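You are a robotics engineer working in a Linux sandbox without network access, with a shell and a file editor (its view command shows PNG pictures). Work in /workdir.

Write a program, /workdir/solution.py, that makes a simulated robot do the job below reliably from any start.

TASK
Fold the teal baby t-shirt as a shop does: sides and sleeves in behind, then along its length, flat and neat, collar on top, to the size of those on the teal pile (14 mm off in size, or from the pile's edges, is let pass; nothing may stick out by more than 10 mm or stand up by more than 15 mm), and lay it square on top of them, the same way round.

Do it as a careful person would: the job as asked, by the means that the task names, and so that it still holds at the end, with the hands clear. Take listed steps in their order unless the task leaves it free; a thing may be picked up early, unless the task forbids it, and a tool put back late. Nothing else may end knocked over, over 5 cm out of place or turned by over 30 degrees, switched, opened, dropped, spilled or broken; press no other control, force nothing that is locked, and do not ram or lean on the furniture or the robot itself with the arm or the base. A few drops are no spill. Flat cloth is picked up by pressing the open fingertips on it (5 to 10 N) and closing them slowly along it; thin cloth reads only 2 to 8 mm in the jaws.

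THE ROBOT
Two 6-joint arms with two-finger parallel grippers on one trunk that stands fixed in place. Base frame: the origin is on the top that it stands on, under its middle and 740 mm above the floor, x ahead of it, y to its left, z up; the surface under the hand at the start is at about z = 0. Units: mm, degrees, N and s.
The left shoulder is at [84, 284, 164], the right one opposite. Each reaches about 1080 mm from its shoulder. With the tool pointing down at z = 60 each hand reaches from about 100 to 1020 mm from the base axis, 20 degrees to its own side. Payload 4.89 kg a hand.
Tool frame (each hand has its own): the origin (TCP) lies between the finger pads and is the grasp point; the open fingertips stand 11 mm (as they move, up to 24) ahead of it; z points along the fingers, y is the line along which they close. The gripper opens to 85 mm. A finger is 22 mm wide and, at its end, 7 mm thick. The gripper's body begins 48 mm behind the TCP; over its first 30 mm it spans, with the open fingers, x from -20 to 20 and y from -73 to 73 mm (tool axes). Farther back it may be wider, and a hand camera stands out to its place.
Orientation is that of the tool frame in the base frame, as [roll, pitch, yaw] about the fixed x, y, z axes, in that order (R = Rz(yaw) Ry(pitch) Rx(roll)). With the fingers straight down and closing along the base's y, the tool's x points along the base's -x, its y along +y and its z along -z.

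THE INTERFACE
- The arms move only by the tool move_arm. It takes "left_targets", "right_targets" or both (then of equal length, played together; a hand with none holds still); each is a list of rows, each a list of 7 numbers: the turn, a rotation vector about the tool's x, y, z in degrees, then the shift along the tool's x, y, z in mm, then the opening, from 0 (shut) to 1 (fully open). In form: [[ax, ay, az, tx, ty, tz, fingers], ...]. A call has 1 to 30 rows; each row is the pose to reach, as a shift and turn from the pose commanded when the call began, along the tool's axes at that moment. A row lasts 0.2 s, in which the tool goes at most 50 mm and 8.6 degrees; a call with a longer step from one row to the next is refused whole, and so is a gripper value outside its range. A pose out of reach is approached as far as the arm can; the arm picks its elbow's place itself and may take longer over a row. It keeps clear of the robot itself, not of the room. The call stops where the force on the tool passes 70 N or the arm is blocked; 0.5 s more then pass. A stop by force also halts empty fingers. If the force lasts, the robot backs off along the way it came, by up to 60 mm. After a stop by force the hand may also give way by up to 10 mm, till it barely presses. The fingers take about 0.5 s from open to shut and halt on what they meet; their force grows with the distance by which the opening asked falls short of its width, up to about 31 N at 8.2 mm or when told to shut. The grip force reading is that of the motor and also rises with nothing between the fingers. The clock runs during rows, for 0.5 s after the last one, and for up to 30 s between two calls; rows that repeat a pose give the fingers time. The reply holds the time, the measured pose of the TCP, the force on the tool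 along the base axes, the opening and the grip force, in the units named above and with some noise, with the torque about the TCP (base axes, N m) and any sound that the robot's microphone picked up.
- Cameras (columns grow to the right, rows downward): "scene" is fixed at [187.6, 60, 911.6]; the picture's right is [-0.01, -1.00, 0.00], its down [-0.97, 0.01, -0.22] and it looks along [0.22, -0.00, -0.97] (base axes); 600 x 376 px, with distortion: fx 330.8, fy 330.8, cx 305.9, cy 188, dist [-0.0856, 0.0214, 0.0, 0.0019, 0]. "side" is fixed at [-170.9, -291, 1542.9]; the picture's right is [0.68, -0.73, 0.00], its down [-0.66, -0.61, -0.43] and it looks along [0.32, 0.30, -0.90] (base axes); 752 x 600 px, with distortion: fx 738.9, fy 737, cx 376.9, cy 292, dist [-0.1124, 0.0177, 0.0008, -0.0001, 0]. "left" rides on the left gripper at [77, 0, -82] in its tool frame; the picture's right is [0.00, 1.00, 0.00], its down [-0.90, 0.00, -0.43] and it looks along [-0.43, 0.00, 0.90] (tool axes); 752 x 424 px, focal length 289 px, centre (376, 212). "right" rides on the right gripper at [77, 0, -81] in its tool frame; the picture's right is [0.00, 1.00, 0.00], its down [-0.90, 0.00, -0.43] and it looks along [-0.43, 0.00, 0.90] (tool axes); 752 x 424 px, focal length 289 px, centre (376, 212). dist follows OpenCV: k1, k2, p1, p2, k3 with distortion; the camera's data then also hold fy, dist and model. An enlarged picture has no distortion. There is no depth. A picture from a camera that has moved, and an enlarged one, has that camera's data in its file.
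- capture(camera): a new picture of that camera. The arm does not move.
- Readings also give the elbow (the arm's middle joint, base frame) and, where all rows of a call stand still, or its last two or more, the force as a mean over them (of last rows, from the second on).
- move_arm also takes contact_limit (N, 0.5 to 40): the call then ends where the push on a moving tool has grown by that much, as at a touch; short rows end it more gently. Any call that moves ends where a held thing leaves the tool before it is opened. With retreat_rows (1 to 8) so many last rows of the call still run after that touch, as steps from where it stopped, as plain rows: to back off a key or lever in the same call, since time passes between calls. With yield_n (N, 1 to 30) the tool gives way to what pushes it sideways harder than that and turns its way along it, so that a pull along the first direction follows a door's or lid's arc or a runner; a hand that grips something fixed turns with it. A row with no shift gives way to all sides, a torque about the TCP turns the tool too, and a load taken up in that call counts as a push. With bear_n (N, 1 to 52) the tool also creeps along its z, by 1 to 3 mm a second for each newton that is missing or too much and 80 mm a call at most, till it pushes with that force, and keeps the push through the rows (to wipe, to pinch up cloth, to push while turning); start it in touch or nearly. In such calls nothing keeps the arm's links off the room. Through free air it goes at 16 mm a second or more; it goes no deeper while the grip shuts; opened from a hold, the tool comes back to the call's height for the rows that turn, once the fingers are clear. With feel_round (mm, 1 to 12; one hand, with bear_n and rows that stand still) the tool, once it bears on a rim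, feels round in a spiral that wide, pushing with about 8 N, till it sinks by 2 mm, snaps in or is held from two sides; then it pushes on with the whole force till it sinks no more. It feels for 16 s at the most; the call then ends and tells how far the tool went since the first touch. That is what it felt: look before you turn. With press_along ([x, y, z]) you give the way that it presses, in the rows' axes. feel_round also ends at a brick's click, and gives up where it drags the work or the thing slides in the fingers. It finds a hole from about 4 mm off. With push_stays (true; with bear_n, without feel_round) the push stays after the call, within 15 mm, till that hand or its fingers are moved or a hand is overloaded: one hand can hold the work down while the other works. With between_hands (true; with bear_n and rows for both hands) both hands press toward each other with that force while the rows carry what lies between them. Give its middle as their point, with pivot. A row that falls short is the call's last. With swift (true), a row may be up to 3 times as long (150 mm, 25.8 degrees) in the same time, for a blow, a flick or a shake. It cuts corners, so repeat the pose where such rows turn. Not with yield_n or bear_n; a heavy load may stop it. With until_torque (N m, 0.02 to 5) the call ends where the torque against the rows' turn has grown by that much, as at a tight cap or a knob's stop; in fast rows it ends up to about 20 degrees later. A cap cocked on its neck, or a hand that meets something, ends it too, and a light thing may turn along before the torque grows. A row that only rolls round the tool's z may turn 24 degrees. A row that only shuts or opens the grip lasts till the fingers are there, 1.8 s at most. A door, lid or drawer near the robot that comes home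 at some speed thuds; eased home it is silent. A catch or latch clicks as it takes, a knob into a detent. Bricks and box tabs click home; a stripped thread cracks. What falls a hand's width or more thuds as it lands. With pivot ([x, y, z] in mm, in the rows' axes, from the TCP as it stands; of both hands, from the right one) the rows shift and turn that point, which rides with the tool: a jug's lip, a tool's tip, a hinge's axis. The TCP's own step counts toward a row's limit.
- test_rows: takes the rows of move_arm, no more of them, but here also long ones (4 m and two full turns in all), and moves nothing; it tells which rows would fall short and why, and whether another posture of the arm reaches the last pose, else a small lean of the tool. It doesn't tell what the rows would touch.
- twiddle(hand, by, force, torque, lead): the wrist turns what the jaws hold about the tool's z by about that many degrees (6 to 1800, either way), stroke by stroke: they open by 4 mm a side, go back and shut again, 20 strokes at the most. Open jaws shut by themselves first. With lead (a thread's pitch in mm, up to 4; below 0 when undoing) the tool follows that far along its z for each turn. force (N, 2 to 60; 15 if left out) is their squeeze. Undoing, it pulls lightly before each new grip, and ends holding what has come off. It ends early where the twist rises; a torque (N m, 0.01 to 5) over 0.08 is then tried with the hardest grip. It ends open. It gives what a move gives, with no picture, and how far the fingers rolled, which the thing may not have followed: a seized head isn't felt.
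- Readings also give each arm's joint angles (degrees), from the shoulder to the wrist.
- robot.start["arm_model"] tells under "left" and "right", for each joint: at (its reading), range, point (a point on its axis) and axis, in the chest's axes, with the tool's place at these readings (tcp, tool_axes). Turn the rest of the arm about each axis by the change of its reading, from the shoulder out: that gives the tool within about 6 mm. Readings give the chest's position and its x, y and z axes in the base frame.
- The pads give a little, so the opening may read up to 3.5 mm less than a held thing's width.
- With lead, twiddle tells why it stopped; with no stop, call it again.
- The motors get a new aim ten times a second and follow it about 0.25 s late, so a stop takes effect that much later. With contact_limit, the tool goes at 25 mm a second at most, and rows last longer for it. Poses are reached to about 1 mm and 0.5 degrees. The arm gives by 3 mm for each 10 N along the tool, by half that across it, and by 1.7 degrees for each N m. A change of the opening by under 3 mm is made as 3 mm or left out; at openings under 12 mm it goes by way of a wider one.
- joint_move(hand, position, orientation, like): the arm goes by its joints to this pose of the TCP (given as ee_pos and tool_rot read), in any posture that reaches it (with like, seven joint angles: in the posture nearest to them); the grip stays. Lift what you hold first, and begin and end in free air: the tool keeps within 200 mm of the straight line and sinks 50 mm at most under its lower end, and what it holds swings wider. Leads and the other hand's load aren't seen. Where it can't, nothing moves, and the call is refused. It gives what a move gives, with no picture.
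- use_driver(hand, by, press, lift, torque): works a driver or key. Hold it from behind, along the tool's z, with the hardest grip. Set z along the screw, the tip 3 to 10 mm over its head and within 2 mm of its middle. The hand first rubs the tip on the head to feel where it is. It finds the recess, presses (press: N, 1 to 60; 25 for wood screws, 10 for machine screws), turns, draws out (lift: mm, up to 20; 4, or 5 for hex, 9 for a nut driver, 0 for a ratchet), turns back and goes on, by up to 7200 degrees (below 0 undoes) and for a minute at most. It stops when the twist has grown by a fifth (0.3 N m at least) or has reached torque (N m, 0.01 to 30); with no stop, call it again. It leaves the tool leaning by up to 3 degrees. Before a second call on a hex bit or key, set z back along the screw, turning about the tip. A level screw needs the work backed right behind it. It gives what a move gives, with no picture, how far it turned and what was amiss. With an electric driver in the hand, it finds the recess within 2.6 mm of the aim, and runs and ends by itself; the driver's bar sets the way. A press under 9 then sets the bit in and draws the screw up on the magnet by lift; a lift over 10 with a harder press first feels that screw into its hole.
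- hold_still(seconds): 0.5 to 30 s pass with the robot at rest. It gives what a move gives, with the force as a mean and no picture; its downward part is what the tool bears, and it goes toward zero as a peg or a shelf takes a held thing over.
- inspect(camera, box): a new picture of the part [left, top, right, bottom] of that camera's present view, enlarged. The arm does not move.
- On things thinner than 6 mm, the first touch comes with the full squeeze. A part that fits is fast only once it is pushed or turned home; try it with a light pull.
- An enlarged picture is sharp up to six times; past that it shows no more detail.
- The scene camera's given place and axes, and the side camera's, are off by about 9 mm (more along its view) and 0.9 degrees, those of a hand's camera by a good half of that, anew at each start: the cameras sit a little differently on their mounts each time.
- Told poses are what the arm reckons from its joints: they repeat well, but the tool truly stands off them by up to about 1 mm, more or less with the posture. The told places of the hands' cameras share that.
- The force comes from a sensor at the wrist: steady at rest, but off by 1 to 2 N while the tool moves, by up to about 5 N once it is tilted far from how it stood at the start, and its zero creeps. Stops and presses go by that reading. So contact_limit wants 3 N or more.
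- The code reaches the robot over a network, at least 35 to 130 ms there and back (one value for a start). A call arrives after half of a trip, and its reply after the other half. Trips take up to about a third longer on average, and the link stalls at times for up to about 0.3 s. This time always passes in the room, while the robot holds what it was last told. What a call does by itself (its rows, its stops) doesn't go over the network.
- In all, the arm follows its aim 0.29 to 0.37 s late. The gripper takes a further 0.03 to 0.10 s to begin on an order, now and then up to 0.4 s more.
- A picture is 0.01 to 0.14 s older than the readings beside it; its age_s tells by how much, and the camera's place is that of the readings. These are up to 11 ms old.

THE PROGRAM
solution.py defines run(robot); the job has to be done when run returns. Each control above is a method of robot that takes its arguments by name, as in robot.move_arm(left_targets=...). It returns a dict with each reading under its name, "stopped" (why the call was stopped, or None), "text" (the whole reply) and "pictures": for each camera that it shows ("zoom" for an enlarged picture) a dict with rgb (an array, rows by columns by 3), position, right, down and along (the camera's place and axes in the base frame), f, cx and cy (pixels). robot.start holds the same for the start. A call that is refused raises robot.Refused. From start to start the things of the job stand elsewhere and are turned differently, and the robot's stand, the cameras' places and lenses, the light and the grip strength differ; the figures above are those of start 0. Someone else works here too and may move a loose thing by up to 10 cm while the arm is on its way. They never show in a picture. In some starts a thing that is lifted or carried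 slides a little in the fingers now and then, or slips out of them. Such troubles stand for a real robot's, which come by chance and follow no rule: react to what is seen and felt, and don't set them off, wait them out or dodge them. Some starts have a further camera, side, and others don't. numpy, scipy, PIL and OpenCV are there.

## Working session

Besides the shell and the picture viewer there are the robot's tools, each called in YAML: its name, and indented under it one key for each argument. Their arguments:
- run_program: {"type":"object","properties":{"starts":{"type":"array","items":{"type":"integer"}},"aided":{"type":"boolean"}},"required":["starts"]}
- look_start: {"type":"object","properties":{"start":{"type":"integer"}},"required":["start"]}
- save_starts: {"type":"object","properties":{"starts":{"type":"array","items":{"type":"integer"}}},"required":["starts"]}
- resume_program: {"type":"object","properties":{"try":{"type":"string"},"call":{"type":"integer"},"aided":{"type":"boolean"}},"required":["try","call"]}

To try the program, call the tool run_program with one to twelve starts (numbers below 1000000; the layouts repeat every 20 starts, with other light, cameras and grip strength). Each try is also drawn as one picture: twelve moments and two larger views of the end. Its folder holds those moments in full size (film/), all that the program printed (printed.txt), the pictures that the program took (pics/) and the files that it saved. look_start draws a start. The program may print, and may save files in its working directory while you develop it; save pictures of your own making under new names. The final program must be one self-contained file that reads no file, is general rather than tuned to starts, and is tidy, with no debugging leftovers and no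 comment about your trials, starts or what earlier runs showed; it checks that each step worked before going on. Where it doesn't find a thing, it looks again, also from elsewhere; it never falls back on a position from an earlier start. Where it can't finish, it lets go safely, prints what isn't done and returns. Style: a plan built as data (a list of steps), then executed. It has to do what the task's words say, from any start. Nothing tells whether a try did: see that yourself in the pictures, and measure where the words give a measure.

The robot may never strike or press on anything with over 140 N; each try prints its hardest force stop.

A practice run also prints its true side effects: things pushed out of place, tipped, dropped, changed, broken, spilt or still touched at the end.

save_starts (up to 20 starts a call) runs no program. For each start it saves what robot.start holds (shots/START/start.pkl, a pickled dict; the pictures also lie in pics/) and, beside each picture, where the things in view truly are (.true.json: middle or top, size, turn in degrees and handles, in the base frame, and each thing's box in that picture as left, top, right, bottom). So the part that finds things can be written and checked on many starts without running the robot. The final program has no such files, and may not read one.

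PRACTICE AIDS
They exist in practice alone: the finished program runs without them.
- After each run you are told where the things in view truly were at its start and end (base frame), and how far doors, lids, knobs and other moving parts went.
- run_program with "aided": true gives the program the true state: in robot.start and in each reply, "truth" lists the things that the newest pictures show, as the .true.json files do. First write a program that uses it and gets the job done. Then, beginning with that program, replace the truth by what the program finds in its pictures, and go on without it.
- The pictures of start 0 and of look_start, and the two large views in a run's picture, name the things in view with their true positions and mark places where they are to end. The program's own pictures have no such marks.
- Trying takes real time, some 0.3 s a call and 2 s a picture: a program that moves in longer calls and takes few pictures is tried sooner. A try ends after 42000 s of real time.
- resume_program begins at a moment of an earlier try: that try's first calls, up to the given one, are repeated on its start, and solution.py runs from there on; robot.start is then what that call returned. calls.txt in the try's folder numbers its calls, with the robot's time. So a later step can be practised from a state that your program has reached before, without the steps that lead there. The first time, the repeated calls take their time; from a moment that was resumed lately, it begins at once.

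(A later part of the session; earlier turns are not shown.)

```bash
cd /workdir; cat src/e_job.py
```

```text
# ---------------------------------------------------------------- handling cloth

WORK = Frame((178, 40), 6)
TURNED = Frame((335, 25), 0)
PARKED = {'left': pose((330, 300), 200, -45, OPEN), 'right': pose((260, -220), 200, 90, OPEN)}
FOLD_WIDTH, FOLD_LENGTH = 158, 177
HEM_TO_FOLD = 175
HELD = 1.0
DRAG = 6
SLIDE_FORCE, TURN_FORCE, PINCH_FORCE = 4, 4, 7
PILE_LENGTH, PILE_WIDTH = 168, 153

# A pinch: how wide the fingers stand, how far they lean to bear on both cloth and table, and how thick the cloth is.
Pinch = namedtuple('Pinch', 'span lean thickness')
ONE_LAYER, SHOULDER, PACKAGE = Pinch(27, 3, 2), Pinch(30, 4, 7), Pinch(42, 11, 14)


class Grip(namedtuple('Grip', 'edge outward phi pinch')):
    """A hand's hold on an edge of the cloth: a point of the edge, the heading of its normal and the hand's turn."""

    @property
    def spot(self):
        """Where the inner finger stands; the outer one begins just off the edge."""
        return self.edge - (self.pinch.span - 2) * toward(self.outward)

    def jaws(self, opening, clearance, lean=None, out=0):
        """The pose with the inner finger that far out from its spot and the lowest fingertip that high."""
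        lean = self.pinch.lean if lean is None else lean
        cos, sin = toward(lean)
        return pose(self.spot + (out + cos * opening / 2) * toward(self.outward),
                    clearance + (opening / 2 + 7) * sin, self.phi, opening, -lean * toward(self.outward))

    def carried(self, frame, to):
        """The same hold after the cloth has gone from one frame to another."""
        turn = wrap(to.heading - frame.heading)
        return Grip(to.world(frame.local(self.edge)), self.outward + turn, self.phi + turn, self.pinch)

    def mirrored(self, line):
        """The same hold after a fold over the u axis of the line's frame."""
        u, v = line.local(self.edge)
        swing = wrap(2 * (line.heading + 90 - self.outward))
        return Grip(line(u, -v), self.outward + swing + 180, self.phi + swing, self.pinch)


def grip_on(frame, u, v, outward, phi, pinch):
    return Grip(frame(u, v), frame.heading + outward, frame.heading + phi, pinch)


def take(rig, grips, cloth, level):
    """Pinch the edges, aiming each hand by its own camera at the cloth's border; gives the holds as taken."""
    grips, empty, base = dict(grips), list(grips), Frame((0, 0), 0)
    rig.travel({hand: grip.jaws(grip.pinch.span, 55) for hand, grip in grips.items()})
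    expected = dict(grips)
    for attempt in range(3):
        for hand in empty:
            shift, support = fit(cloth.around(expected[hand].edge, 75), rig.look(hand).border(level), base)
            if support < 40:
                raise Trouble('the cloth is not where it was seen')
            grip = expected[hand].carried(base, shift)
            grips[hand] = grip._replace(pinch=grip.pinch._replace(span=grip.pinch.span + 4 * attempt))
        spans = {hand: grips[hand].pinch.span for hand in empty}
        rig.move({hand: [grips[hand].jaws(span, 25), grips[hand].jaws(span, 2 + grips[hand].pinch.thickness / 3)]
                  for hand, span in spans.items()})
        closing = np.linspace(1, 0, int(min(spans.values()) / 3.3) + 1)
        rig.press({hand: [grips[hand].jaws(span * f, 0) for f in closing] for hand, span in spans.items()}, PINCH_FORCE)
        empty = [hand for hand in empty if rig.gap(hand) < HELD]
        if not empty:
            return grips
        rig.move({hand: [grips[hand].jaws(0, 6), grips[hand].jaws(spans[hand], 12), grips[hand].jaws(spans[hand], 55)]
                  for hand in empty})
    raise Trouble('the fingers do not catch the cloth')


def fold(rig, grips, line, heights, leans, sweep):
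    """Carry the held edges in an arc over the line, lay them down and draw the fingers off them."""
    arcs, exits = {}, {}
    rows = int(max(abs(line.local(grip.spot)[1]) for grip in grips.values()) / 11) + 1
    for hand, grip in grips.items():
        landed, height, lean = grip.mirrored(line), heights[hand], leans[hand]
        start, end = grip.jaws(0, 2), landed.jaws(0, height, lean)
        arcs[hand] = []
        for f in np.linspace(0, 1, rows + 1)[1:]:
            aim = start + (end - start) * f
            aim[:2] = grip.spot + (landed.spot - grip.spot) * (1 - np.cos(np.pi * f)) / 2
            aim[2] += 0.4 * distance(grip.spot, landed.spot) * np.sin(np.pi * f)
            arcs[hand].append(aim)
        exits[hand] = [landed.jaws(opening, height + up, lean, out - opening * toward(lean)[0])
                       for opening, out, up in sweep]
    rig.move({hand: arc[:2] for hand, arc in arcs.items()})
    if any(rig.gap(hand) < HELD / 2 for hand in grips):
        rig.move({hand: [grip.jaws(0, 8)] for hand, grip in grips.items()})
        raise Slipped('the cloth did not come up with both hands')
    rig.move({hand: arc[2:] + exits[hand] for hand, arc in arcs.items()})


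# ---------------------------------------------------------------- the job

class Job:
    """The steps of the job, each with a check that looks at the cloth and notes where it is."""

    def __init__(self, robot):
        self.rig = Rig(robot)
        self.views = [self.rig.view(camera, picture) for camera, picture in robot.start['pictures'].items()]
        self.fixed_cameras = [camera for camera in robot.start['pictures'] if camera not in HANDS]
        self.shirt = self.strip = self.package = self.pile = self.pile_top = None
        self.calibrated, self.folds = False, {}
        self.pile_spot = find_disc(self.views, 40, TABLE_MIDDLE, TABLE_REACH)

    def look_from_above(self, spot, z, hand='left'):
        other = HANDS[hand == 'left']
        self.rig.travel({hand: eye(spot, z, -90 * SIDE[hand]), other: PARKED[other]})
        return self.rig.look(hand)

    def look_around(self):
        """Sets of views of the whole table, each from other places."""
        for x, y in ((330, 280), (400, 120)):
            self.rig.travel({hand: eye((x, SIDE[hand] * (y + 80)), 340, -90 * SIDE[hand]) for hand in HANDS})
            yield [self.rig.look(camera) for camera in (*HANDS, *self.fixed_cameras)]

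    def find_shirt(self):
        self.shirt = find_flat_shirt(self.views) if self.views else None
        around = self.look_around()
        while self.shirt is None:
            self.shirt = find_flat_shirt(next(around, None) or self.fail('the spread shirt is not to be seen'))
        self.views = None

    @staticmethod
    def fail(reason):
        raise Trouble(reason)

    def shirt_is_placed(self):
        self.find_shirt()
        return self.shirt.near(WORK, 15, 4)

    def place_shirt(self):
        """Slide the spread shirt under both hands to where both can reach all its corners."""
        start, rig = self.shirt, self.rig
        if abs(start.heading) > 60:
            raise Trouble('the shirt lies turned too far')
        u = next(u for u in range(180, 300, 10) if u == 290 or all(
            distance(start(u, 100 * SIDE[hand]), rig.bases[hand]) > 295 for hand in HANDS))

        def hands(frame, z, spread=0):
            return {hand: pose(frame(u, (100 + spread) * side), z, frame.heading - 90 * side, OPEN)
                    for hand, side in SIDE.items()}

        rig.travel(hands(start, 80))
        seen, support = fit(SHIRT_BORDER, borders([rig.look(hand) for hand in HANDS], CLOTH_TOP), start)
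        if support < 200 or not seen.near(start, 30, 8):
            raise Trouble('the shirt is not where it was seen')
        start = seen
        low, there, up = hands(start, 5), hands(WORK, 5, 1.5), hands(WORK, 130, 1.5)
        rig.move({hand: [at_height(low[hand], 30), low[hand]] for hand in HANDS})
        rig.press({hand: [low[hand], there[hand]] for hand in HANDS}, SLIDE_FORCE, step=14)
        rig.move({hand: [up[hand]] for hand in HANDS})
        self.views = [rig.look(hand) for hand in HANDS]

    def cameras_are_true(self):
        return self.calibrated

    def true_cameras(self):
        """Find how each hand's camera sits on its mount, from views of the shirt from opposite sides."""
        for hand in HANDS[::-1]:
            other, views = HANDS[hand == 'left'], []
            for u, z, phi in ((230, 290, 90 * SIDE[hand]), (175, 200, 0), (130, 290, -90 * SIDE[hand])):
                self.rig.travel({hand: eye(self.shirt(u, 0), z, phi), other: PARKED[other]})
                views.append(self.rig.look(hand))
            error, shirt = camera_error(views, self.shirt)
            if min(fit(SHIRT_BORDER, view.border(CLOTH_TOP), shirt, (2,))[1] for view in views) < 150:
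                raise Trouble('the views of the shirt do not agree')
            self.rig.camera_errors[hand], self.shirt = error, shirt
        self.calibrated = True

    def side_is_in(self, side):
        """Whether that side is folded in; notes how the shirt lies and where the fold runs."""
        if side not in self.folds:
            return False
        seen = self.look_from_above(self.shirt(175, -15), 310).border(3)
        spread = SHIRT_BORDER.within((-10, 400), (65, -65 if -side in self.folds else -250))
        shirt, support = fit(spread, seen, self.shirt)
        if support < 100:
            raise Trouble('the shirt is not where it was left')
        self.shirt, self.seen = shirt, seen
        local = seen.seen_from(shirt)
        edge = local.facing(90 * side).within((20, 320), (side * 50, side * 110))
        if len(edge) < 150 or len(local.within((-20, 350), (side * 105, side * 150))) > 10:
            return False
        self.folds[side] = abs(np.median(edge.points[:, 1]))
        return True

    def fold_side(self, side):
        """Fold a side in, with the left hand at the cuff and the right hand at the hem's corner."""
        shirt, half = self.shirt, FOLD_WIDTH / 2
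        offset = half - np.clip((self.folds.get(-side, half) - half) / 2, -5, 5)
        grips = {'left': grip_on(shirt, 257.5, side * 216, side * (90 + SEAM_SLOPE), side * SEAM_SLOPE, ONE_LAYER),
                 'right': grip_on(shirt, 10, side * 135, side * 90, 180, ONE_LAYER)}
        grips = take(self.rig, grips, SHIRT_BORDER.placed_in(shirt), CLOTH_TOP)
        heights = {'left': 13 if -side in self.folds else 7, 'right': 7}
        self.folds[side] = offset
        fold(self.rig, grips, shirt.moved(0, side * offset), heights, {'left': 50, 'right': 50 if side > 0 else 30},
             sweep=((10, 2, 1), (20, 8, 1), (24, 20, 2), (24, 34, 8), (24, 34, 40)))

    def is_halved(self):
        if self.strip is None:
            return False
        self.package = self.find_package(self.strip.frame.moved(-90, 0, 180))
        return self.package is not None

    def find_package(self, near):
        view = self.look_from_above(near.origin, 270)
        found = read_print(view, 20, near.origin, 100)
        self.seen = view.border(8)
        return found and measure(self.seen, Piece(found[0].moved(4), FOLD_LENGTH, FOLD_WIDTH))

    def halve(self):
        """Fold the collar end over onto the hem, with a hand at each shoulder."""
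        strip = measure(self.seen, Piece(self.shirt.moved(SHIRT_LENGTH / 2), SHIRT_LENGTH, FOLD_WIDTH))
        if strip is None:
            raise Trouble('the shirt does not lie in a straight strip')
        self.strip, local, grips = strip, self.seen.seen_from(strip.frame), {}
        for hand, side in SIDE.items():
            flank = local.facing(90 * side).within((110, 165), (side * 50, side * 110))
            v = np.median(flank.points[:, 1]) - 9 * side
            seam = local.facing(side * SEAM_SLOPE, 0.6).within((130, 190), (v - 4, v + 4))
            if len(flank) < 15 or len(seam) < 2:
                raise Trouble(f'the {hand} shoulder is not to be made out')
            grips[hand] = grip_on(strip.frame, np.median(seam.points[:, 0]), v, side * SEAM_SLOPE,
                                  side * (SEAM_SLOPE - 90), SHOULDER)
        grips = take(self.rig, grips, self.seen, 3)
        line = strip.frame.moved((HEM_TO_FOLD - SHIRT_LENGTH / 2), 0, 90)
        fold(self.rig, grips, line, dict.fromkeys(HANDS, 20), dict.fromkeys(HANDS, 0),
             sweep=((16, 12, 2), (26, 24, 2), (28, 40, 3), (28, 56, 4), (28, 50, 20), (28, 20, 32)))

    def is_turned(self):
        return abs(wrap(self.package.frame.heading - TURNED.heading)) < 20

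    def turn_round(self):
        """Turn the folded shirt on the table under the right hand, so that its collar points the pile's way."""
        start = self.package.frame
        turn = (TURNED.heading - start.heading + 45) % 360 - 45
        low = pose(start.origin, 30, TURNED.heading + 90 - turn, OPEN)
        there = pose(TURNED.origin, 30, TURNED.heading + 90, OPEN)
        self.rig.travel({'left': PARKED['left'], 'right': low})
        self.rig.press({'right': [low, there]}, TURN_FORCE)
        self.package = self.find_package(TURNED)
        if self.package is None:
            raise Trouble('the folded shirt is not to be seen')

    def look_at_pile(self, spot):
        return self.look_from_above(self.within_reach(spot), 280, 'right')

    def within_reach(self, spot):
        """The nearest place to the spot over which the right hand's camera can stand."""
        base = self.rig.bases['right']
        return np.array([max(spot[0], base[0] + 220), max(spot[1], base[1] - 30)])

    def find_pile(self):
        """Note how the top of the pile lies and how high it is."""
        around, spot = self.look_around(), self.pile_spot
        for _ in range(5):
            if spot is None:
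                spot = find_disc(next(around, None) or self.fail('the pile is not to be seen'), 40, TABLE_MIDDLE, TABLE_REACH)
                continue
            view = self.look_at_pile(spot)
            found = read_print(view, 40, spot, 150)
            if found and distance(self.within_reach(found[0].origin), view.place[:2]) < 50:
                top = view.place[2] - (view.place[2] - 40) * DISC_RADIUS / found[1]
                disc = read_print(view, top, found[0].origin, 30)[0]
                piece = measure(view.border(top - 10), Piece(disc.moved(8, -7), PILE_LENGTH, PILE_WIDTH))
                if piece:
                    self.pile, self.pile_top, self.pile_spot = piece.frame, top, piece.frame.origin
                    return
            spot = found[0].origin if found else None
        raise Trouble('the pile is not to be seen')

    def is_on_pile(self):
        if self.pile is None:
            return False
        view = self.look_at_pile(self.pile.origin)
        self.result = (read_print(view, self.pile_top + 20, self.pile.origin, 60),
                       measure(view.border(self.pile_top + 6), Piece(self.pile, FOLD_LENGTH, FOLD_WIDTH)))
        return True

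    def lay_on_pile(self):
        """Lift the folded shirt by its two shoulders, carry it hanging and lay it down on the pile, fold first."""
        self.find_pile()
        rig, (frame, length, width) = self.rig, self.package
        local, grips = self.seen.seen_from(frame), {}
        for hand, side in SIDE.items():
            v = side * (width / 2 - 15)
            end = local.facing(0, 0.5).within((length / 2 - 35, length / 2 + 15), (v - 8, v + 8))
            if len(end) < 3:
                raise Trouble(f'the {hand} corner of the folded shirt is not to be made out')
            grips[hand] = grip_on(frame, np.percentile(end.points[:, 0], 75), v, 0, -90 * side, PACKAGE)
        grips = take(rig, grips, self.seen, 8)
        spots = {hand: frame.local(grip.spot) for hand, grip in grips.items()}
        hang = np.mean([spot[0] for spot in spots.values()]) + length / 2

        def through(stations, step):
            """Stations: over which frame, how far ahead of the fold's place, how high, the lean and the opening."""
            rig.move({hand: [pose(over.world(spots[hand] + (along - hang + opening / 2, 0)), z, over.heading - 90 * side,
                                  opening, -(np.array(lean) + (0, 5 * side)) @ over.axes)
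                             for over, along, z, lean, opening in stations] for hand, side in SIDE.items()}, step)

        pile, top, wide = self.pile, self.pile_top, PACKAGE.span + 6
        high, back, down = top + hang + 40, np.array([38, 32]), np.array([8, 10])
        through([(frame, hang - 10, 45, (0, 0), 0), (frame, hang - 45, 110, (0, 0), 0),
                 (frame, hang - 65, high, (8, 0), 0)], 30)
        through([(pile, 70, high, (25, 28), 0)], 25)
        self.over_pile()
        through([(pile, -DRAG, high - 20, back, 0)]
                + [(pile, hang * np.sin(tilt) - DRAG, top + (hang - 3) * np.cos(tilt), back + (down - back) * f, 0)
                   for tilt, f in zip(np.radians([0, 20, 40, 55, 68]), (0, 0.1, 0.4, 0.65, 0.85))]
                + [(pile, hang, top + 14, down, 0)], 20)
        through([(pile, hang, top + 14 + opening / 14, down, opening) for opening in np.linspace(0, wide, 7)[1:]]
                + [(pile, hang, top + 75, down, wide)], 30)

    def over_pile(self):
        pass

    def hands_are_clear(self):
        return all(self.rig.pose(hand)[2] > 150 and self.rig.gap(hand) > 20 for hand in HANDS)

    def clear_hands(self):
        self.rig.travel(PARKED)

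    def let_go(self):
        """Open both hands where they are and lift them clear."""
        here = {hand: self.rig.pose(hand) for hand in HANDS}
        paths = {hand: [pose(aim[:2], aim[2] + 6, aim[3], max(aim[6], 30), aim[4:6]),
                        pose(aim[:2], max(aim[2], 110), aim[3], max(aim[6], 30))] for hand, aim in here.items()}
        try:
            self.rig.move(paths)
        except Trouble as trouble:
            print(f'The hands did not come clear: {trouble}')
```

```bash
cd /workdir; cat dev/debug.py dev/tab.py dev/load.py dev/build.py dev/v8.py; ls runs; ls runs/008* | head -40
```

```text
# ================= development only =================
import inspect as _insp, pickle as _pk, time as _time
_LOG = open('log.txt', 'a'); _N = [0]; _T0 = _time.time(); _REC = []
def _note(*a): print(*a, file=_LOG, flush=True)
def _fmt(x):
    if isinstance(x, Frame): return f'F({x.origin[0]:.1f},{x.origin[1]:.1f},{x.heading:.1f})'
    if isinstance(x, Border): return f'B{len(x)}'
    if isinstance(x, np.ndarray): return str(np.round(x, 2).tolist()) if x.size < 12 else 'array'
    if isinstance(x, (float, np.floating)): return f'{x:.1f}'
    if isinstance(x, dict): return '{' + ', '.join(f'{k}: {_fmt(v)}' for k, v in x.items()) + '}'
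    if isinstance(x, (tuple, list)): return '(' + ', '.join(map(_fmt, x)) + ')'
    return str(x) if isinstance(x, (str, int, bool, type(None), np.integer, np.bool_)) else type(x).__name__
def _tag():
    skip = ('move', 'carry_out', 'run', '_run', '_tag', 'look', 'call', 'wrapped', 'travel', 'look_from_above', '<module>')
    return '.'.join([f.function for f in _insp.stack(0) if f.frame.f_globals is globals() and f.function not in skip][:2][::-1])
def _truth(rep):
    t = rep.get('truth') or []
    t = t['things'] if isinstance(t, dict) else t
    return [{k: v for k, v in x.items() if k != 'box'} for x in t if 't-shirt' in x['name']]
class _Proxy:
    def __init__(s, r): s._r = r; s.start = r.start; s.Refused = r.Refused; s.label = None
    def __getattr__(s, name):
        def call(**kw):
            tag = s.label or _tag(); rep = getattr(s._r, name)(**kw); _N[0] += 1
            rec = {k: v for k, v in rep.items() if k not in ('pictures', 'truth')}; rec['truth'] = _truth(rep)
            if name in ('capture', 'inspect'):
                cam = kw['camera']; pic = rep['pictures'].get(cam) or rep['pictures']['zoom']; f = f'my_{_N[0]:03d}_{tag}_{cam}.png'
                cv2.imwrite(f, np.asarray(pic['rgb'])[:, :, ::-1]); rec['pic'] = {k: v for k, v in pic.items() if k != 'rgb'}; rec['file'] = f
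                rec['errors'] = dict(_JOB[0].rig.camera_errors) if _JOB else None
                _note(f'<{_N[0]} {tag} {cam}>', rec['truth'] if cam == 'left' or 'pile' in tag else '')
            elif name == 'move_arm':
                _note(f"[{_N[0]} {tag}] t={rep.get('t')} wall={_time.time() - _T0:.0f} rows={len(kw.get('left_targets') or kw.get('right_targets'))} stop={rep.get('stopped')}")
                for h in HANDS:
                    if h + '_targets' in kw:
                        _note('    ', h[0], rep[h + '_ee_pos'], rep[h + '_tool_rot'], 'F', rep[h + '_wrist_force'], 'w', rep[h + '_grip_width'], 'q', rep[h + '_joint angles'])
            else: _note(f'[{_N[0]} {tag} {name}]', rep.get('text'))
            _REC.append((name, tag, kw, rec)); _pk.dump(_REC, open('calls.pkl', 'wb'))
            return rep
        return call
_JOB = []
def _wrap(owner, name):
    f = owner[name] if isinstance(owner, dict) else getattr(owner, name)
    def wrapped(*a, **kw):
        try: r = f(*a, **kw)
        except Exception as e:
            _note('  !!', name, repr(e)); raise
        _note('  ->', name, _fmt(r)); return r
    if isinstance(owner, dict): owner[name] = wrapped
    else: setattr(owner, name, wrapped)
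for _n in ('fit', 'measure', 'read_print', 'camera_error', 'find_flat_shirt', 'take', 'fold', 'carry_out'): _wrap(globals(), _n)
_init = Job.__init__
def _init2(self, robot): _init(self, robot); _JOB[:] = [self]
Job.__init__ = _init2
def _snap(label, *cams):
    r = _JOB[0].rig.robot; r.label = label
    for c in cams: r.capture(camera=c)
    r.label = None
def _over(self): _snap('over', 'left', 'right')
Job.over_pile = _over
_run = run
def _layout(robot):
    return int(np.argmin([np.linalg.norm(np.r_[robot.start['left_ee_pos'], robot.start['right_ee_pos']] - k) for k in _LAYOUTS]))
def run(robot):
    _note('start', robot.start['left_ee_pos'], robot.start['right_ee_pos'], _truth(robot.start))
    _pk.dump({k: v for k, v in robot.start.items()}, open('start.pkl', 'wb'))
    _vary(robot)
    try: _run(_Proxy(robot))
    except Exception:
        import traceback; _note(traceback.format_exc()); print(traceback.format_exc()[-400:])
    j = _JOB[0]; _note('end', _fmt({k: v for k, v in vars(j).items()}))
def _vary(robot): pass
import cv2,glob,numpy as np,pickle,re
def starts(run): return sorted(int(d.split('start')[1]) for d in glob.glob(f'/workdir/runs/{run}_start*'))
def files(run,s,pat): return sorted(glob.glob(f'/workdir/runs/{run}_start{s}/my_*{pat}.png'))
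def sheet(items,size,cols,crop=None,out='/workdir/view/a.png',gamma=0.75):
    ims=[]
    for f,label in items:
        if f is None: im=np.zeros((size[1],size[0],3),np.uint8)
        else:
            im=cv2.imread(f) if isinstance(f,str) else f
            if crop: H,W=im.shape[:2]; im=im[int(crop[1]*H):int(crop[3]*H),int(crop[0]*W):int(crop[2]*W)]
            im=cv2.resize(im,size,interpolation=cv2.INTER_AREA if im.shape[1]>size[0] else cv2.INTER_CUBIC); im=(255*(im/255.)**gamma).astype(np.uint8)
        cv2.putText(im,label,(3,14),0,0.45,(0,255,255),1); ims.append(im)
    while len(ims)%cols: ims.append(np.zeros_like(ims[0]))
    cv2.imwrite(out,np.vstack([np.hstack(ims[i:i+cols]) for i in range(0,len(ims),cols)]))
def pick(run,pats,ss=None):
    out=[]
    for pat,i in pats:
        for s in ss or starts(run):
            f=files(run,s,pat); out.append((f[i] if -len(f)<=i<len(f) else None,f'{s} {pat[-18:]}'))
    return out
def calls(run,s): return pickle.load(open(f'/workdir/runs/{run}_start{s}/calls.pkl','rb'))
import glob
def source(parts='abcdefg'):
    return ''.join(open(f).read() for f in sorted(glob.glob('/workdir/src/[a-z]_*.py')) if f.split('/')[-1][0] in parts)
def load(parts='abcdefg'):
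    import types; m=types.ModuleType('sol'); exec(compile(source(parts),'sol','exec'),m.__dict__); return m
"""build.py [variant file]: development build; build.py final: the plain program"""
import sys
from load import source
src=source()
if sys.argv[1:]!=['final']:
    src+=open('/workdir/dev/debug.py').read()
    for f in sys.argv[1:]: src+=open(f).read()
open('/workdir/solution.py','w').write(src); compile(src,'s','exec'); print(len(src.split('\n')),'lines')
def _vary(robot):
    global TURN_FORCE
    k = int(abs(robot.start['pictures']['scene']['position'][0]) * 10) % 3
    TURN_FORCE = (3, 5, 8)[k]; _note('variant', TURN_FORCE)
002_start0
004_start15
004_start35
004_start55
005_start115
005_start135
005_start15
005_start155
005_start175
005_start195
005_start215
005_start235
005_start35
005_start55
005_start75
005_start95
006_start0
006_start1
006_start11
006_start16
006_start19
006_start2
006_start3
006_start4
006_start5
006_start6
006_start7
006_start9
007_start115
007_start135
007_start15
007_start155
007_start175
007_start195
007_start215
007_start235
007_start35
007_start55
007_start75
007_start95
008_start20
008_start21
008_start23
008_start24
008_start25
008_start29
008_start30
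008_start31
008_start32
008_start34
008_start37
008_start39
runs/008_start20:
calls.pkl
calls.txt
film
film.png
log.txt
my_002_place_shirt_left.png
my_003_place_shirt_right.png
my_008_place_shirt_left.png
my_009_place_shirt_right.png
my_011_true_cameras_right.png
my_013_true_cameras_right.png
my_015_true_cameras_right.png
my_017_true_cameras_left.png
my_019_true_cameras_left.png
my_021_true_cameras_left.png
my_023_fold_side.take_left.png
my_024_fold_side.take_right.png
my_031_side_is_in_left.png
my_033_fold_side.take_left.png
my_034_fold_side.take_right.png
my_041_side_is_in_left.png
my_043_halve.take_left.png
my_044_halve.take_right.png
my_052_is_halved.find_package_left.png
my_054_halve.take_left.png
my_055_halve.take_right.png
my_062_is_halved.find_package_left.png
my_064_halve.take_left.png
my_065_halve.take_right.png
my_072_is_halved.find_package_left.png
pics
printed.txt
solution.py
start.pkl

runs/008_start21:
calls.pkl
calls.txt
film
```

```bash
cd /workdir; cat dev/fake.py; cat dev/kin.py
```

```text
"""dry run of the whole program: IK + clearances + drawn pictures"""
import sys,cv2,numpy as np,inspect as insp
from dry import *
from load import load
def clip(poly,n,c):
    out=[]
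    for a,b in zip(poly,np.roll(poly,-1,0)):
        da,db=a@n-c,b@n-c
        if da<=0: out.append(a)
        if da*db<0: out.append(a+(b-a)*da/(da-db))
    return np.array(out)
CIRC=np.array([[np.cos(t),np.sin(t)] for t in np.linspace(0,6.283,40)])
RECT=lambda a,b,c,d:np.array([[a,c],[b,c],[b,d],[a,d]],float)
TEAL=(70,105,103); WOOD=(200,160,125); CREAM=(200,185,160)
class Fake(Dry):
    def __init__(s,k,S,pile_at=None):
        super().__init__(k); s.S=S; o,a,_=frame(k); s.F=S.Frame(o,a); s.stage='flat'; s.tags=[]
        p=pile(k%20); s.P=pile_at or S.Frame(p['centre'][:2],p['yaw']+90); rng=np.random.default_rng(k)
        s.err={h:rng.normal(size=6)*[3,3,3,.3,.3,.3] for h in ARM}; s.bear=0; s.start['pictures']={c:s.draw(c,p) for c,p in s.start['pictures'].items()}
    def shapes(s):
        S=s.S; F=s.F; P=s.P; out=[(P.world(RECT(-84,84,-76,76)),30,TEAL),(P.world(CIRC*36+(-8,7)),40,CREAM),(P.world(RECT(-66,-56,-25,39)),40,(130,140,130))]
        poly=S.SHIRT
        if s.stage!='flat': poly=clip(poly,np.array([0,1]),79)
        if s.stage not in('flat','half'): poly=clip(poly,np.array([0,-1]),79)
        if s.stage in('flat','half','strip'): return [(F.world(poly),1.5,TEAL)]+out
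        z=8 if s.stage=='pack' else 48
        return out+[(F.world(clip(poly,np.array([-1,0]),-181)-(270,0)),z,TEAL),(F.world(RECT(-89,80,-79,79)),z,TEAL),(F.world(CIRC*35+(-4,0)),z+12,CREAM),(F.world(RECT(-62,-52,-32,32)),z+12,(130,140,130))]
    def draw(s,cam,pic):
        pic=dict(pic); V=s.S.View(pic)
        if cam in ARM: V.correct(s.err[cam])
        H,W=V.rgb.shape[:2]; im=np.full((H*2,W*2,3),WOOD,np.uint8)
        for pts,z,c in s.shapes():
            pts=np.vstack([np.linspace(a,b,8) for a,b in zip(pts,np.roll(pts,-1,0))])
            P3=np.c_[pts,np.full(len(pts),z)]; ok=(P3-V.place)@V.axes[2]>20
            if ok.sum()>2: cv2.fillPoly(im,[np.round((V.pixels(P3[ok])*2+0.5)*8).astype(np.int32)],c,shift=3)
        pic['rgb']=cv2.resize(im,(W,H),interpolation=cv2.INTER_AREA); return pic
    def capture(s,camera):
        pic=dict(s.start['pictures'][camera])
        if camera in ARM:
            p,R=s.pose[camera]; pic.update(position=p+R@[77,0,-82],right=R@[0,1,0],down=R@unit([-0.9,0,-0.43]),along=R@unit([-0.43,0,0.9]))
        return dict(s.reply(),pictures={camera:s.draw(camera,pic)})
    def reply(s):
        r=super().reply()
        for h in ARM: r[h+'_grip_width']=max(s.w[h],2.5); r[h+'_wrist_force']=[0,0,s.bear]
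        return r
    def move_arm(s,**kw):
        s.bear=kw.get('bear_n',0); s.tags.append('/'.join(f.function for f in insp.stack(0)[1:5] if f.filename=='sol' and f.function not in('move','carry_out','run')))
        return super().move_arm(**kw)
def dry(k,over={},pile_at=None,verbose=False,lim=8,hook=None):
    S=load(); S.__dict__.update({a:(b(S) if callable(b) else b) for a,b in over.items()}); R=Fake(k,S,pile_at and S.Frame(*pile_at))
    if hook: hook(S,R)
    f0,p0,l0=S.fold,S.Rig.press,S.take
    def fold(*a,**kw):
        f0(*a,**kw); R.stage={'flat':'half','half':'strip','strip':'pack'}[R.stage]
        if R.stage=='pack': R.F=R.F.moved(86,0,180)
    def press(self,paths,*a,**kw):
        p0(self,paths,*a,**kw); P=list(paths.values())
        if P[0][-1][6]>50:
            a,b=(S.Frame(np.mean([p[i][:2] for p in P],0),P[0][i][3]) for i in (0,-1))
            R.F=S.Frame(b.world(a.local(R.F.origin)),R.F.heading+b.heading-a.heading)
    def take(*a,**kw):
        r=l0(*a,**kw)
        if R.stage=='pack': R.stage='piled'; R.F=R.P
        return r
    S.fold,S.Rig.press,S.take=fold,press,take
    j0=S.Job.__init__
    def init(self,r): j0(self,r); R.job=self
    S.Job.__init__=init
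    S.run(R); bad=[]
    for n,(t,m) in enumerate(zip(R.tags,R.out)):
        if verbose: print(n,t,m)
        if m[0]<lim and (not bad or bad[-1][2:4]!=m[:2]): bad.append((n,t)+m)
    return R,bad
if __name__=='__main__':
    for k in map(int,sys.argv[1:]):
        R,bad=dry(k,verbose=len(sys.argv)==2)
        print(k,R.wall,round(R.t),bad,flush=True)
        if len(sys.argv)==2:
            for h in ARM: print(np.round(R.err[h],2),np.round(R.job.rig.camera_errors[h],2))
            print(R.job.pile.origin,R.job.pile.heading,R.job.pile_top,R.P.origin,R.P.heading)
import numpy as np
from scipy.spatial.transform import Rotation as Rot
from vis import start
from lib0 import down, unit
M=start(0)['arm_model']
def rod(a,t):
    K=np.array([[0,-a[2],a[1]],[a[2],0,-a[0]],[-a[1],a[0],0]]); return np.eye(3)+np.sin(t)*K+(1-np.cos(t))*K@K
class Arm:
    def __init__(s,h):
        m=M[h]; s.h=h; idx=[0,1,3,4,5,6]
        s.at=np.array(m['at'])[idx]; s.pt=np.array(m['point'])[idx]+[0,0,164]; s.ax=np.array([unit(m['axis'][i]) for i in idx]); s.rng=np.array(m['range'])[idx]
        s.tcp=np.array(m['tcp'])+[0,0,164]; s.R=np.array(m['tool_axes']).T
    def fk(s,q):
        R=np.eye(3); t=np.zeros(3); P=[];A=[]
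        for i in range(6):
            P.append(R@s.pt[i]+t); A.append(R@s.ax[i])
            r=rod(s.ax[i],np.radians(q[i]-s.at[i])); t=t+R@(s.pt[i]-r@s.pt[i]); R=R@r
        return R@s.tcp+t,R@s.R,np.array(P),np.array(A)
    def ik(s,p,R,q=None):
        q=s.at.copy() if q is None else q.copy()
        for it in range(80):
            p0,R0,P,A=s.fk(q)
            e=np.r_[(p-p0)/300,Rot.from_matrix(R@R0.T).as_rotvec()]
            n=np.linalg.norm(e)
            if n<1e-3: return q,True
            if n>0.3: e*=0.3/n
            J=np.vstack([np.cross(A,p0-P).T/300,A.T])
            q=np.clip(q+np.degrees(J.T@np.linalg.solve(J@J.T+1e-4*np.eye(6),e)),s.rng[:,0],s.rng[:,1])
        return q,False
    def caps(s,q):
        p,R,P,A=s.fk(q); z=R[:,2]
        sgn=np.sign((P[1]-P[0])@A[1]); o=A[1]*sgn   # toward the shoulder's offset
        el2=P[2]+o*138
        return dict(base=(P[0]*[1,1,0],P[0]+[0,0,20],70),shoulder=(P[0],P[1]+o*30,62),upper=(P[1],el2,52),elbow=(el2+o*20,P[2],60),fore=(P[2],P[3],42),
          w1=(P[3]-o*15,P[4],42),w2=(P[4]-unit(P[5]-P[4])*25,P[4]+(P[5]-P[4])@A[4]*A[4],42),
          w3=(P[5]-z*130,P[5]+z*0,42),grip=(P[5],p-z*85,40),fing=(p-z*60,p+z*15,14),
          kn=(p-z*65+R[:,1]*35,p-z*65-R[:,1]*35,22),cam=(p-z*95+R[:,0]*40,p-z*90+R[:,0]*80,25))
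def segd(a,b,c,d):
    t=np.linspace(0,1,15)[:,None]; X=a+(b-a)*t; e=d-c
    s=np.clip((X-c)@e/(e@e+1e-9),0,1)[:,None]
    return np.linalg.norm(X-c-s*e,axis=1).min()
ARM={h:Arm(h) for h in ('left','right')}
POLE=(np.array([-20,0,0.]),np.array([-20,0,900.]),25); CH=(np.array([-30,0,150.]),np.array([50,0,150.]),32)
def clear(poses,q0=None):
    Q={};C={}
    for h,(p,R) in poses.items():
        q,ok=ARM[h].ik(np.asarray(p,float),R,None if q0 is None else q0[h])
        if not ok: return (-999,h+' unreachable'),None
        Q[h]=q; C[h]=ARM[h].caps(q)
    res=[]
    if len(C)==2:
        for a,x in C['left'].items():
            for b,y in C['right'].items(): res.append((segd(x[0],x[1],y[0],y[1])-x[2]-y[2],f'L{a}-R{b}'))
    for h in C:
        for a,x in C[h].items():
            for nm,y in (('pole',POLE),('chest',CH)): res.append((segd(x[0],x[1],y[0],y[1])-x[2]-y[2],f'{h[0]}{a}-{nm}'))
        for a in ('w2','w3','grip','fing','kn','cam'):
            for b in ('base','shoulder','upper'):
                x,y=C[h][a],C[h][b]; res.append((segd(x[0],x[1],y[0],y[1])-x[2]-y[2],f'{h[0]}{a}-{b}'))
        for a in ('grip','kn','cam'):
            x,y=C[h][a],C[h]['fore']; res.append((segd(x[0],x[1],y[0],y[1])-x[2]-y[2],f'{h[0]}{a}-fore'))
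    m=min(res); return (round(m[0]),m[1]),Q
if __name__=='__main__':
    for h in ARM:
        p,R,P,A=ARM[h].fk(ARM[h].at); print(np.round(P),np.round(p))
    print(ARM['left'].fk([13.6,6.2,138.2,144.7,89.9,9.3])[0])
    for hem,ang in (((201,84),7),((160,60),0),((113,50),-4),((150,25),24),((197,148),-23),((128,128),-22),((61,135),8),((73,57),9)):
        u=np.array([np.cos(np.radians(ang)),np.sin(np.radians(ang)),0]); v=np.array([-u[1],u[0],0]); W=lambda a,b,z:np.r_[hem,0]+u*a+v*b+[0,0,z]
        print(hem,ang)
        for far,near in (('left','right'),('right','left')):
          for sd in (1,-1):
            out=[]
            for (a,b,z,b2,z2) in ((250,205,25,130,25),(250,82,140,82,70),(250,-40,35,35,35)):
                out.append(clear({far:(W(a,sd*b,z),down(ang)),near:(W(15,sd*b2,z2),down(ang))})[0])
            print('   far',far,'side',sd,out)
```

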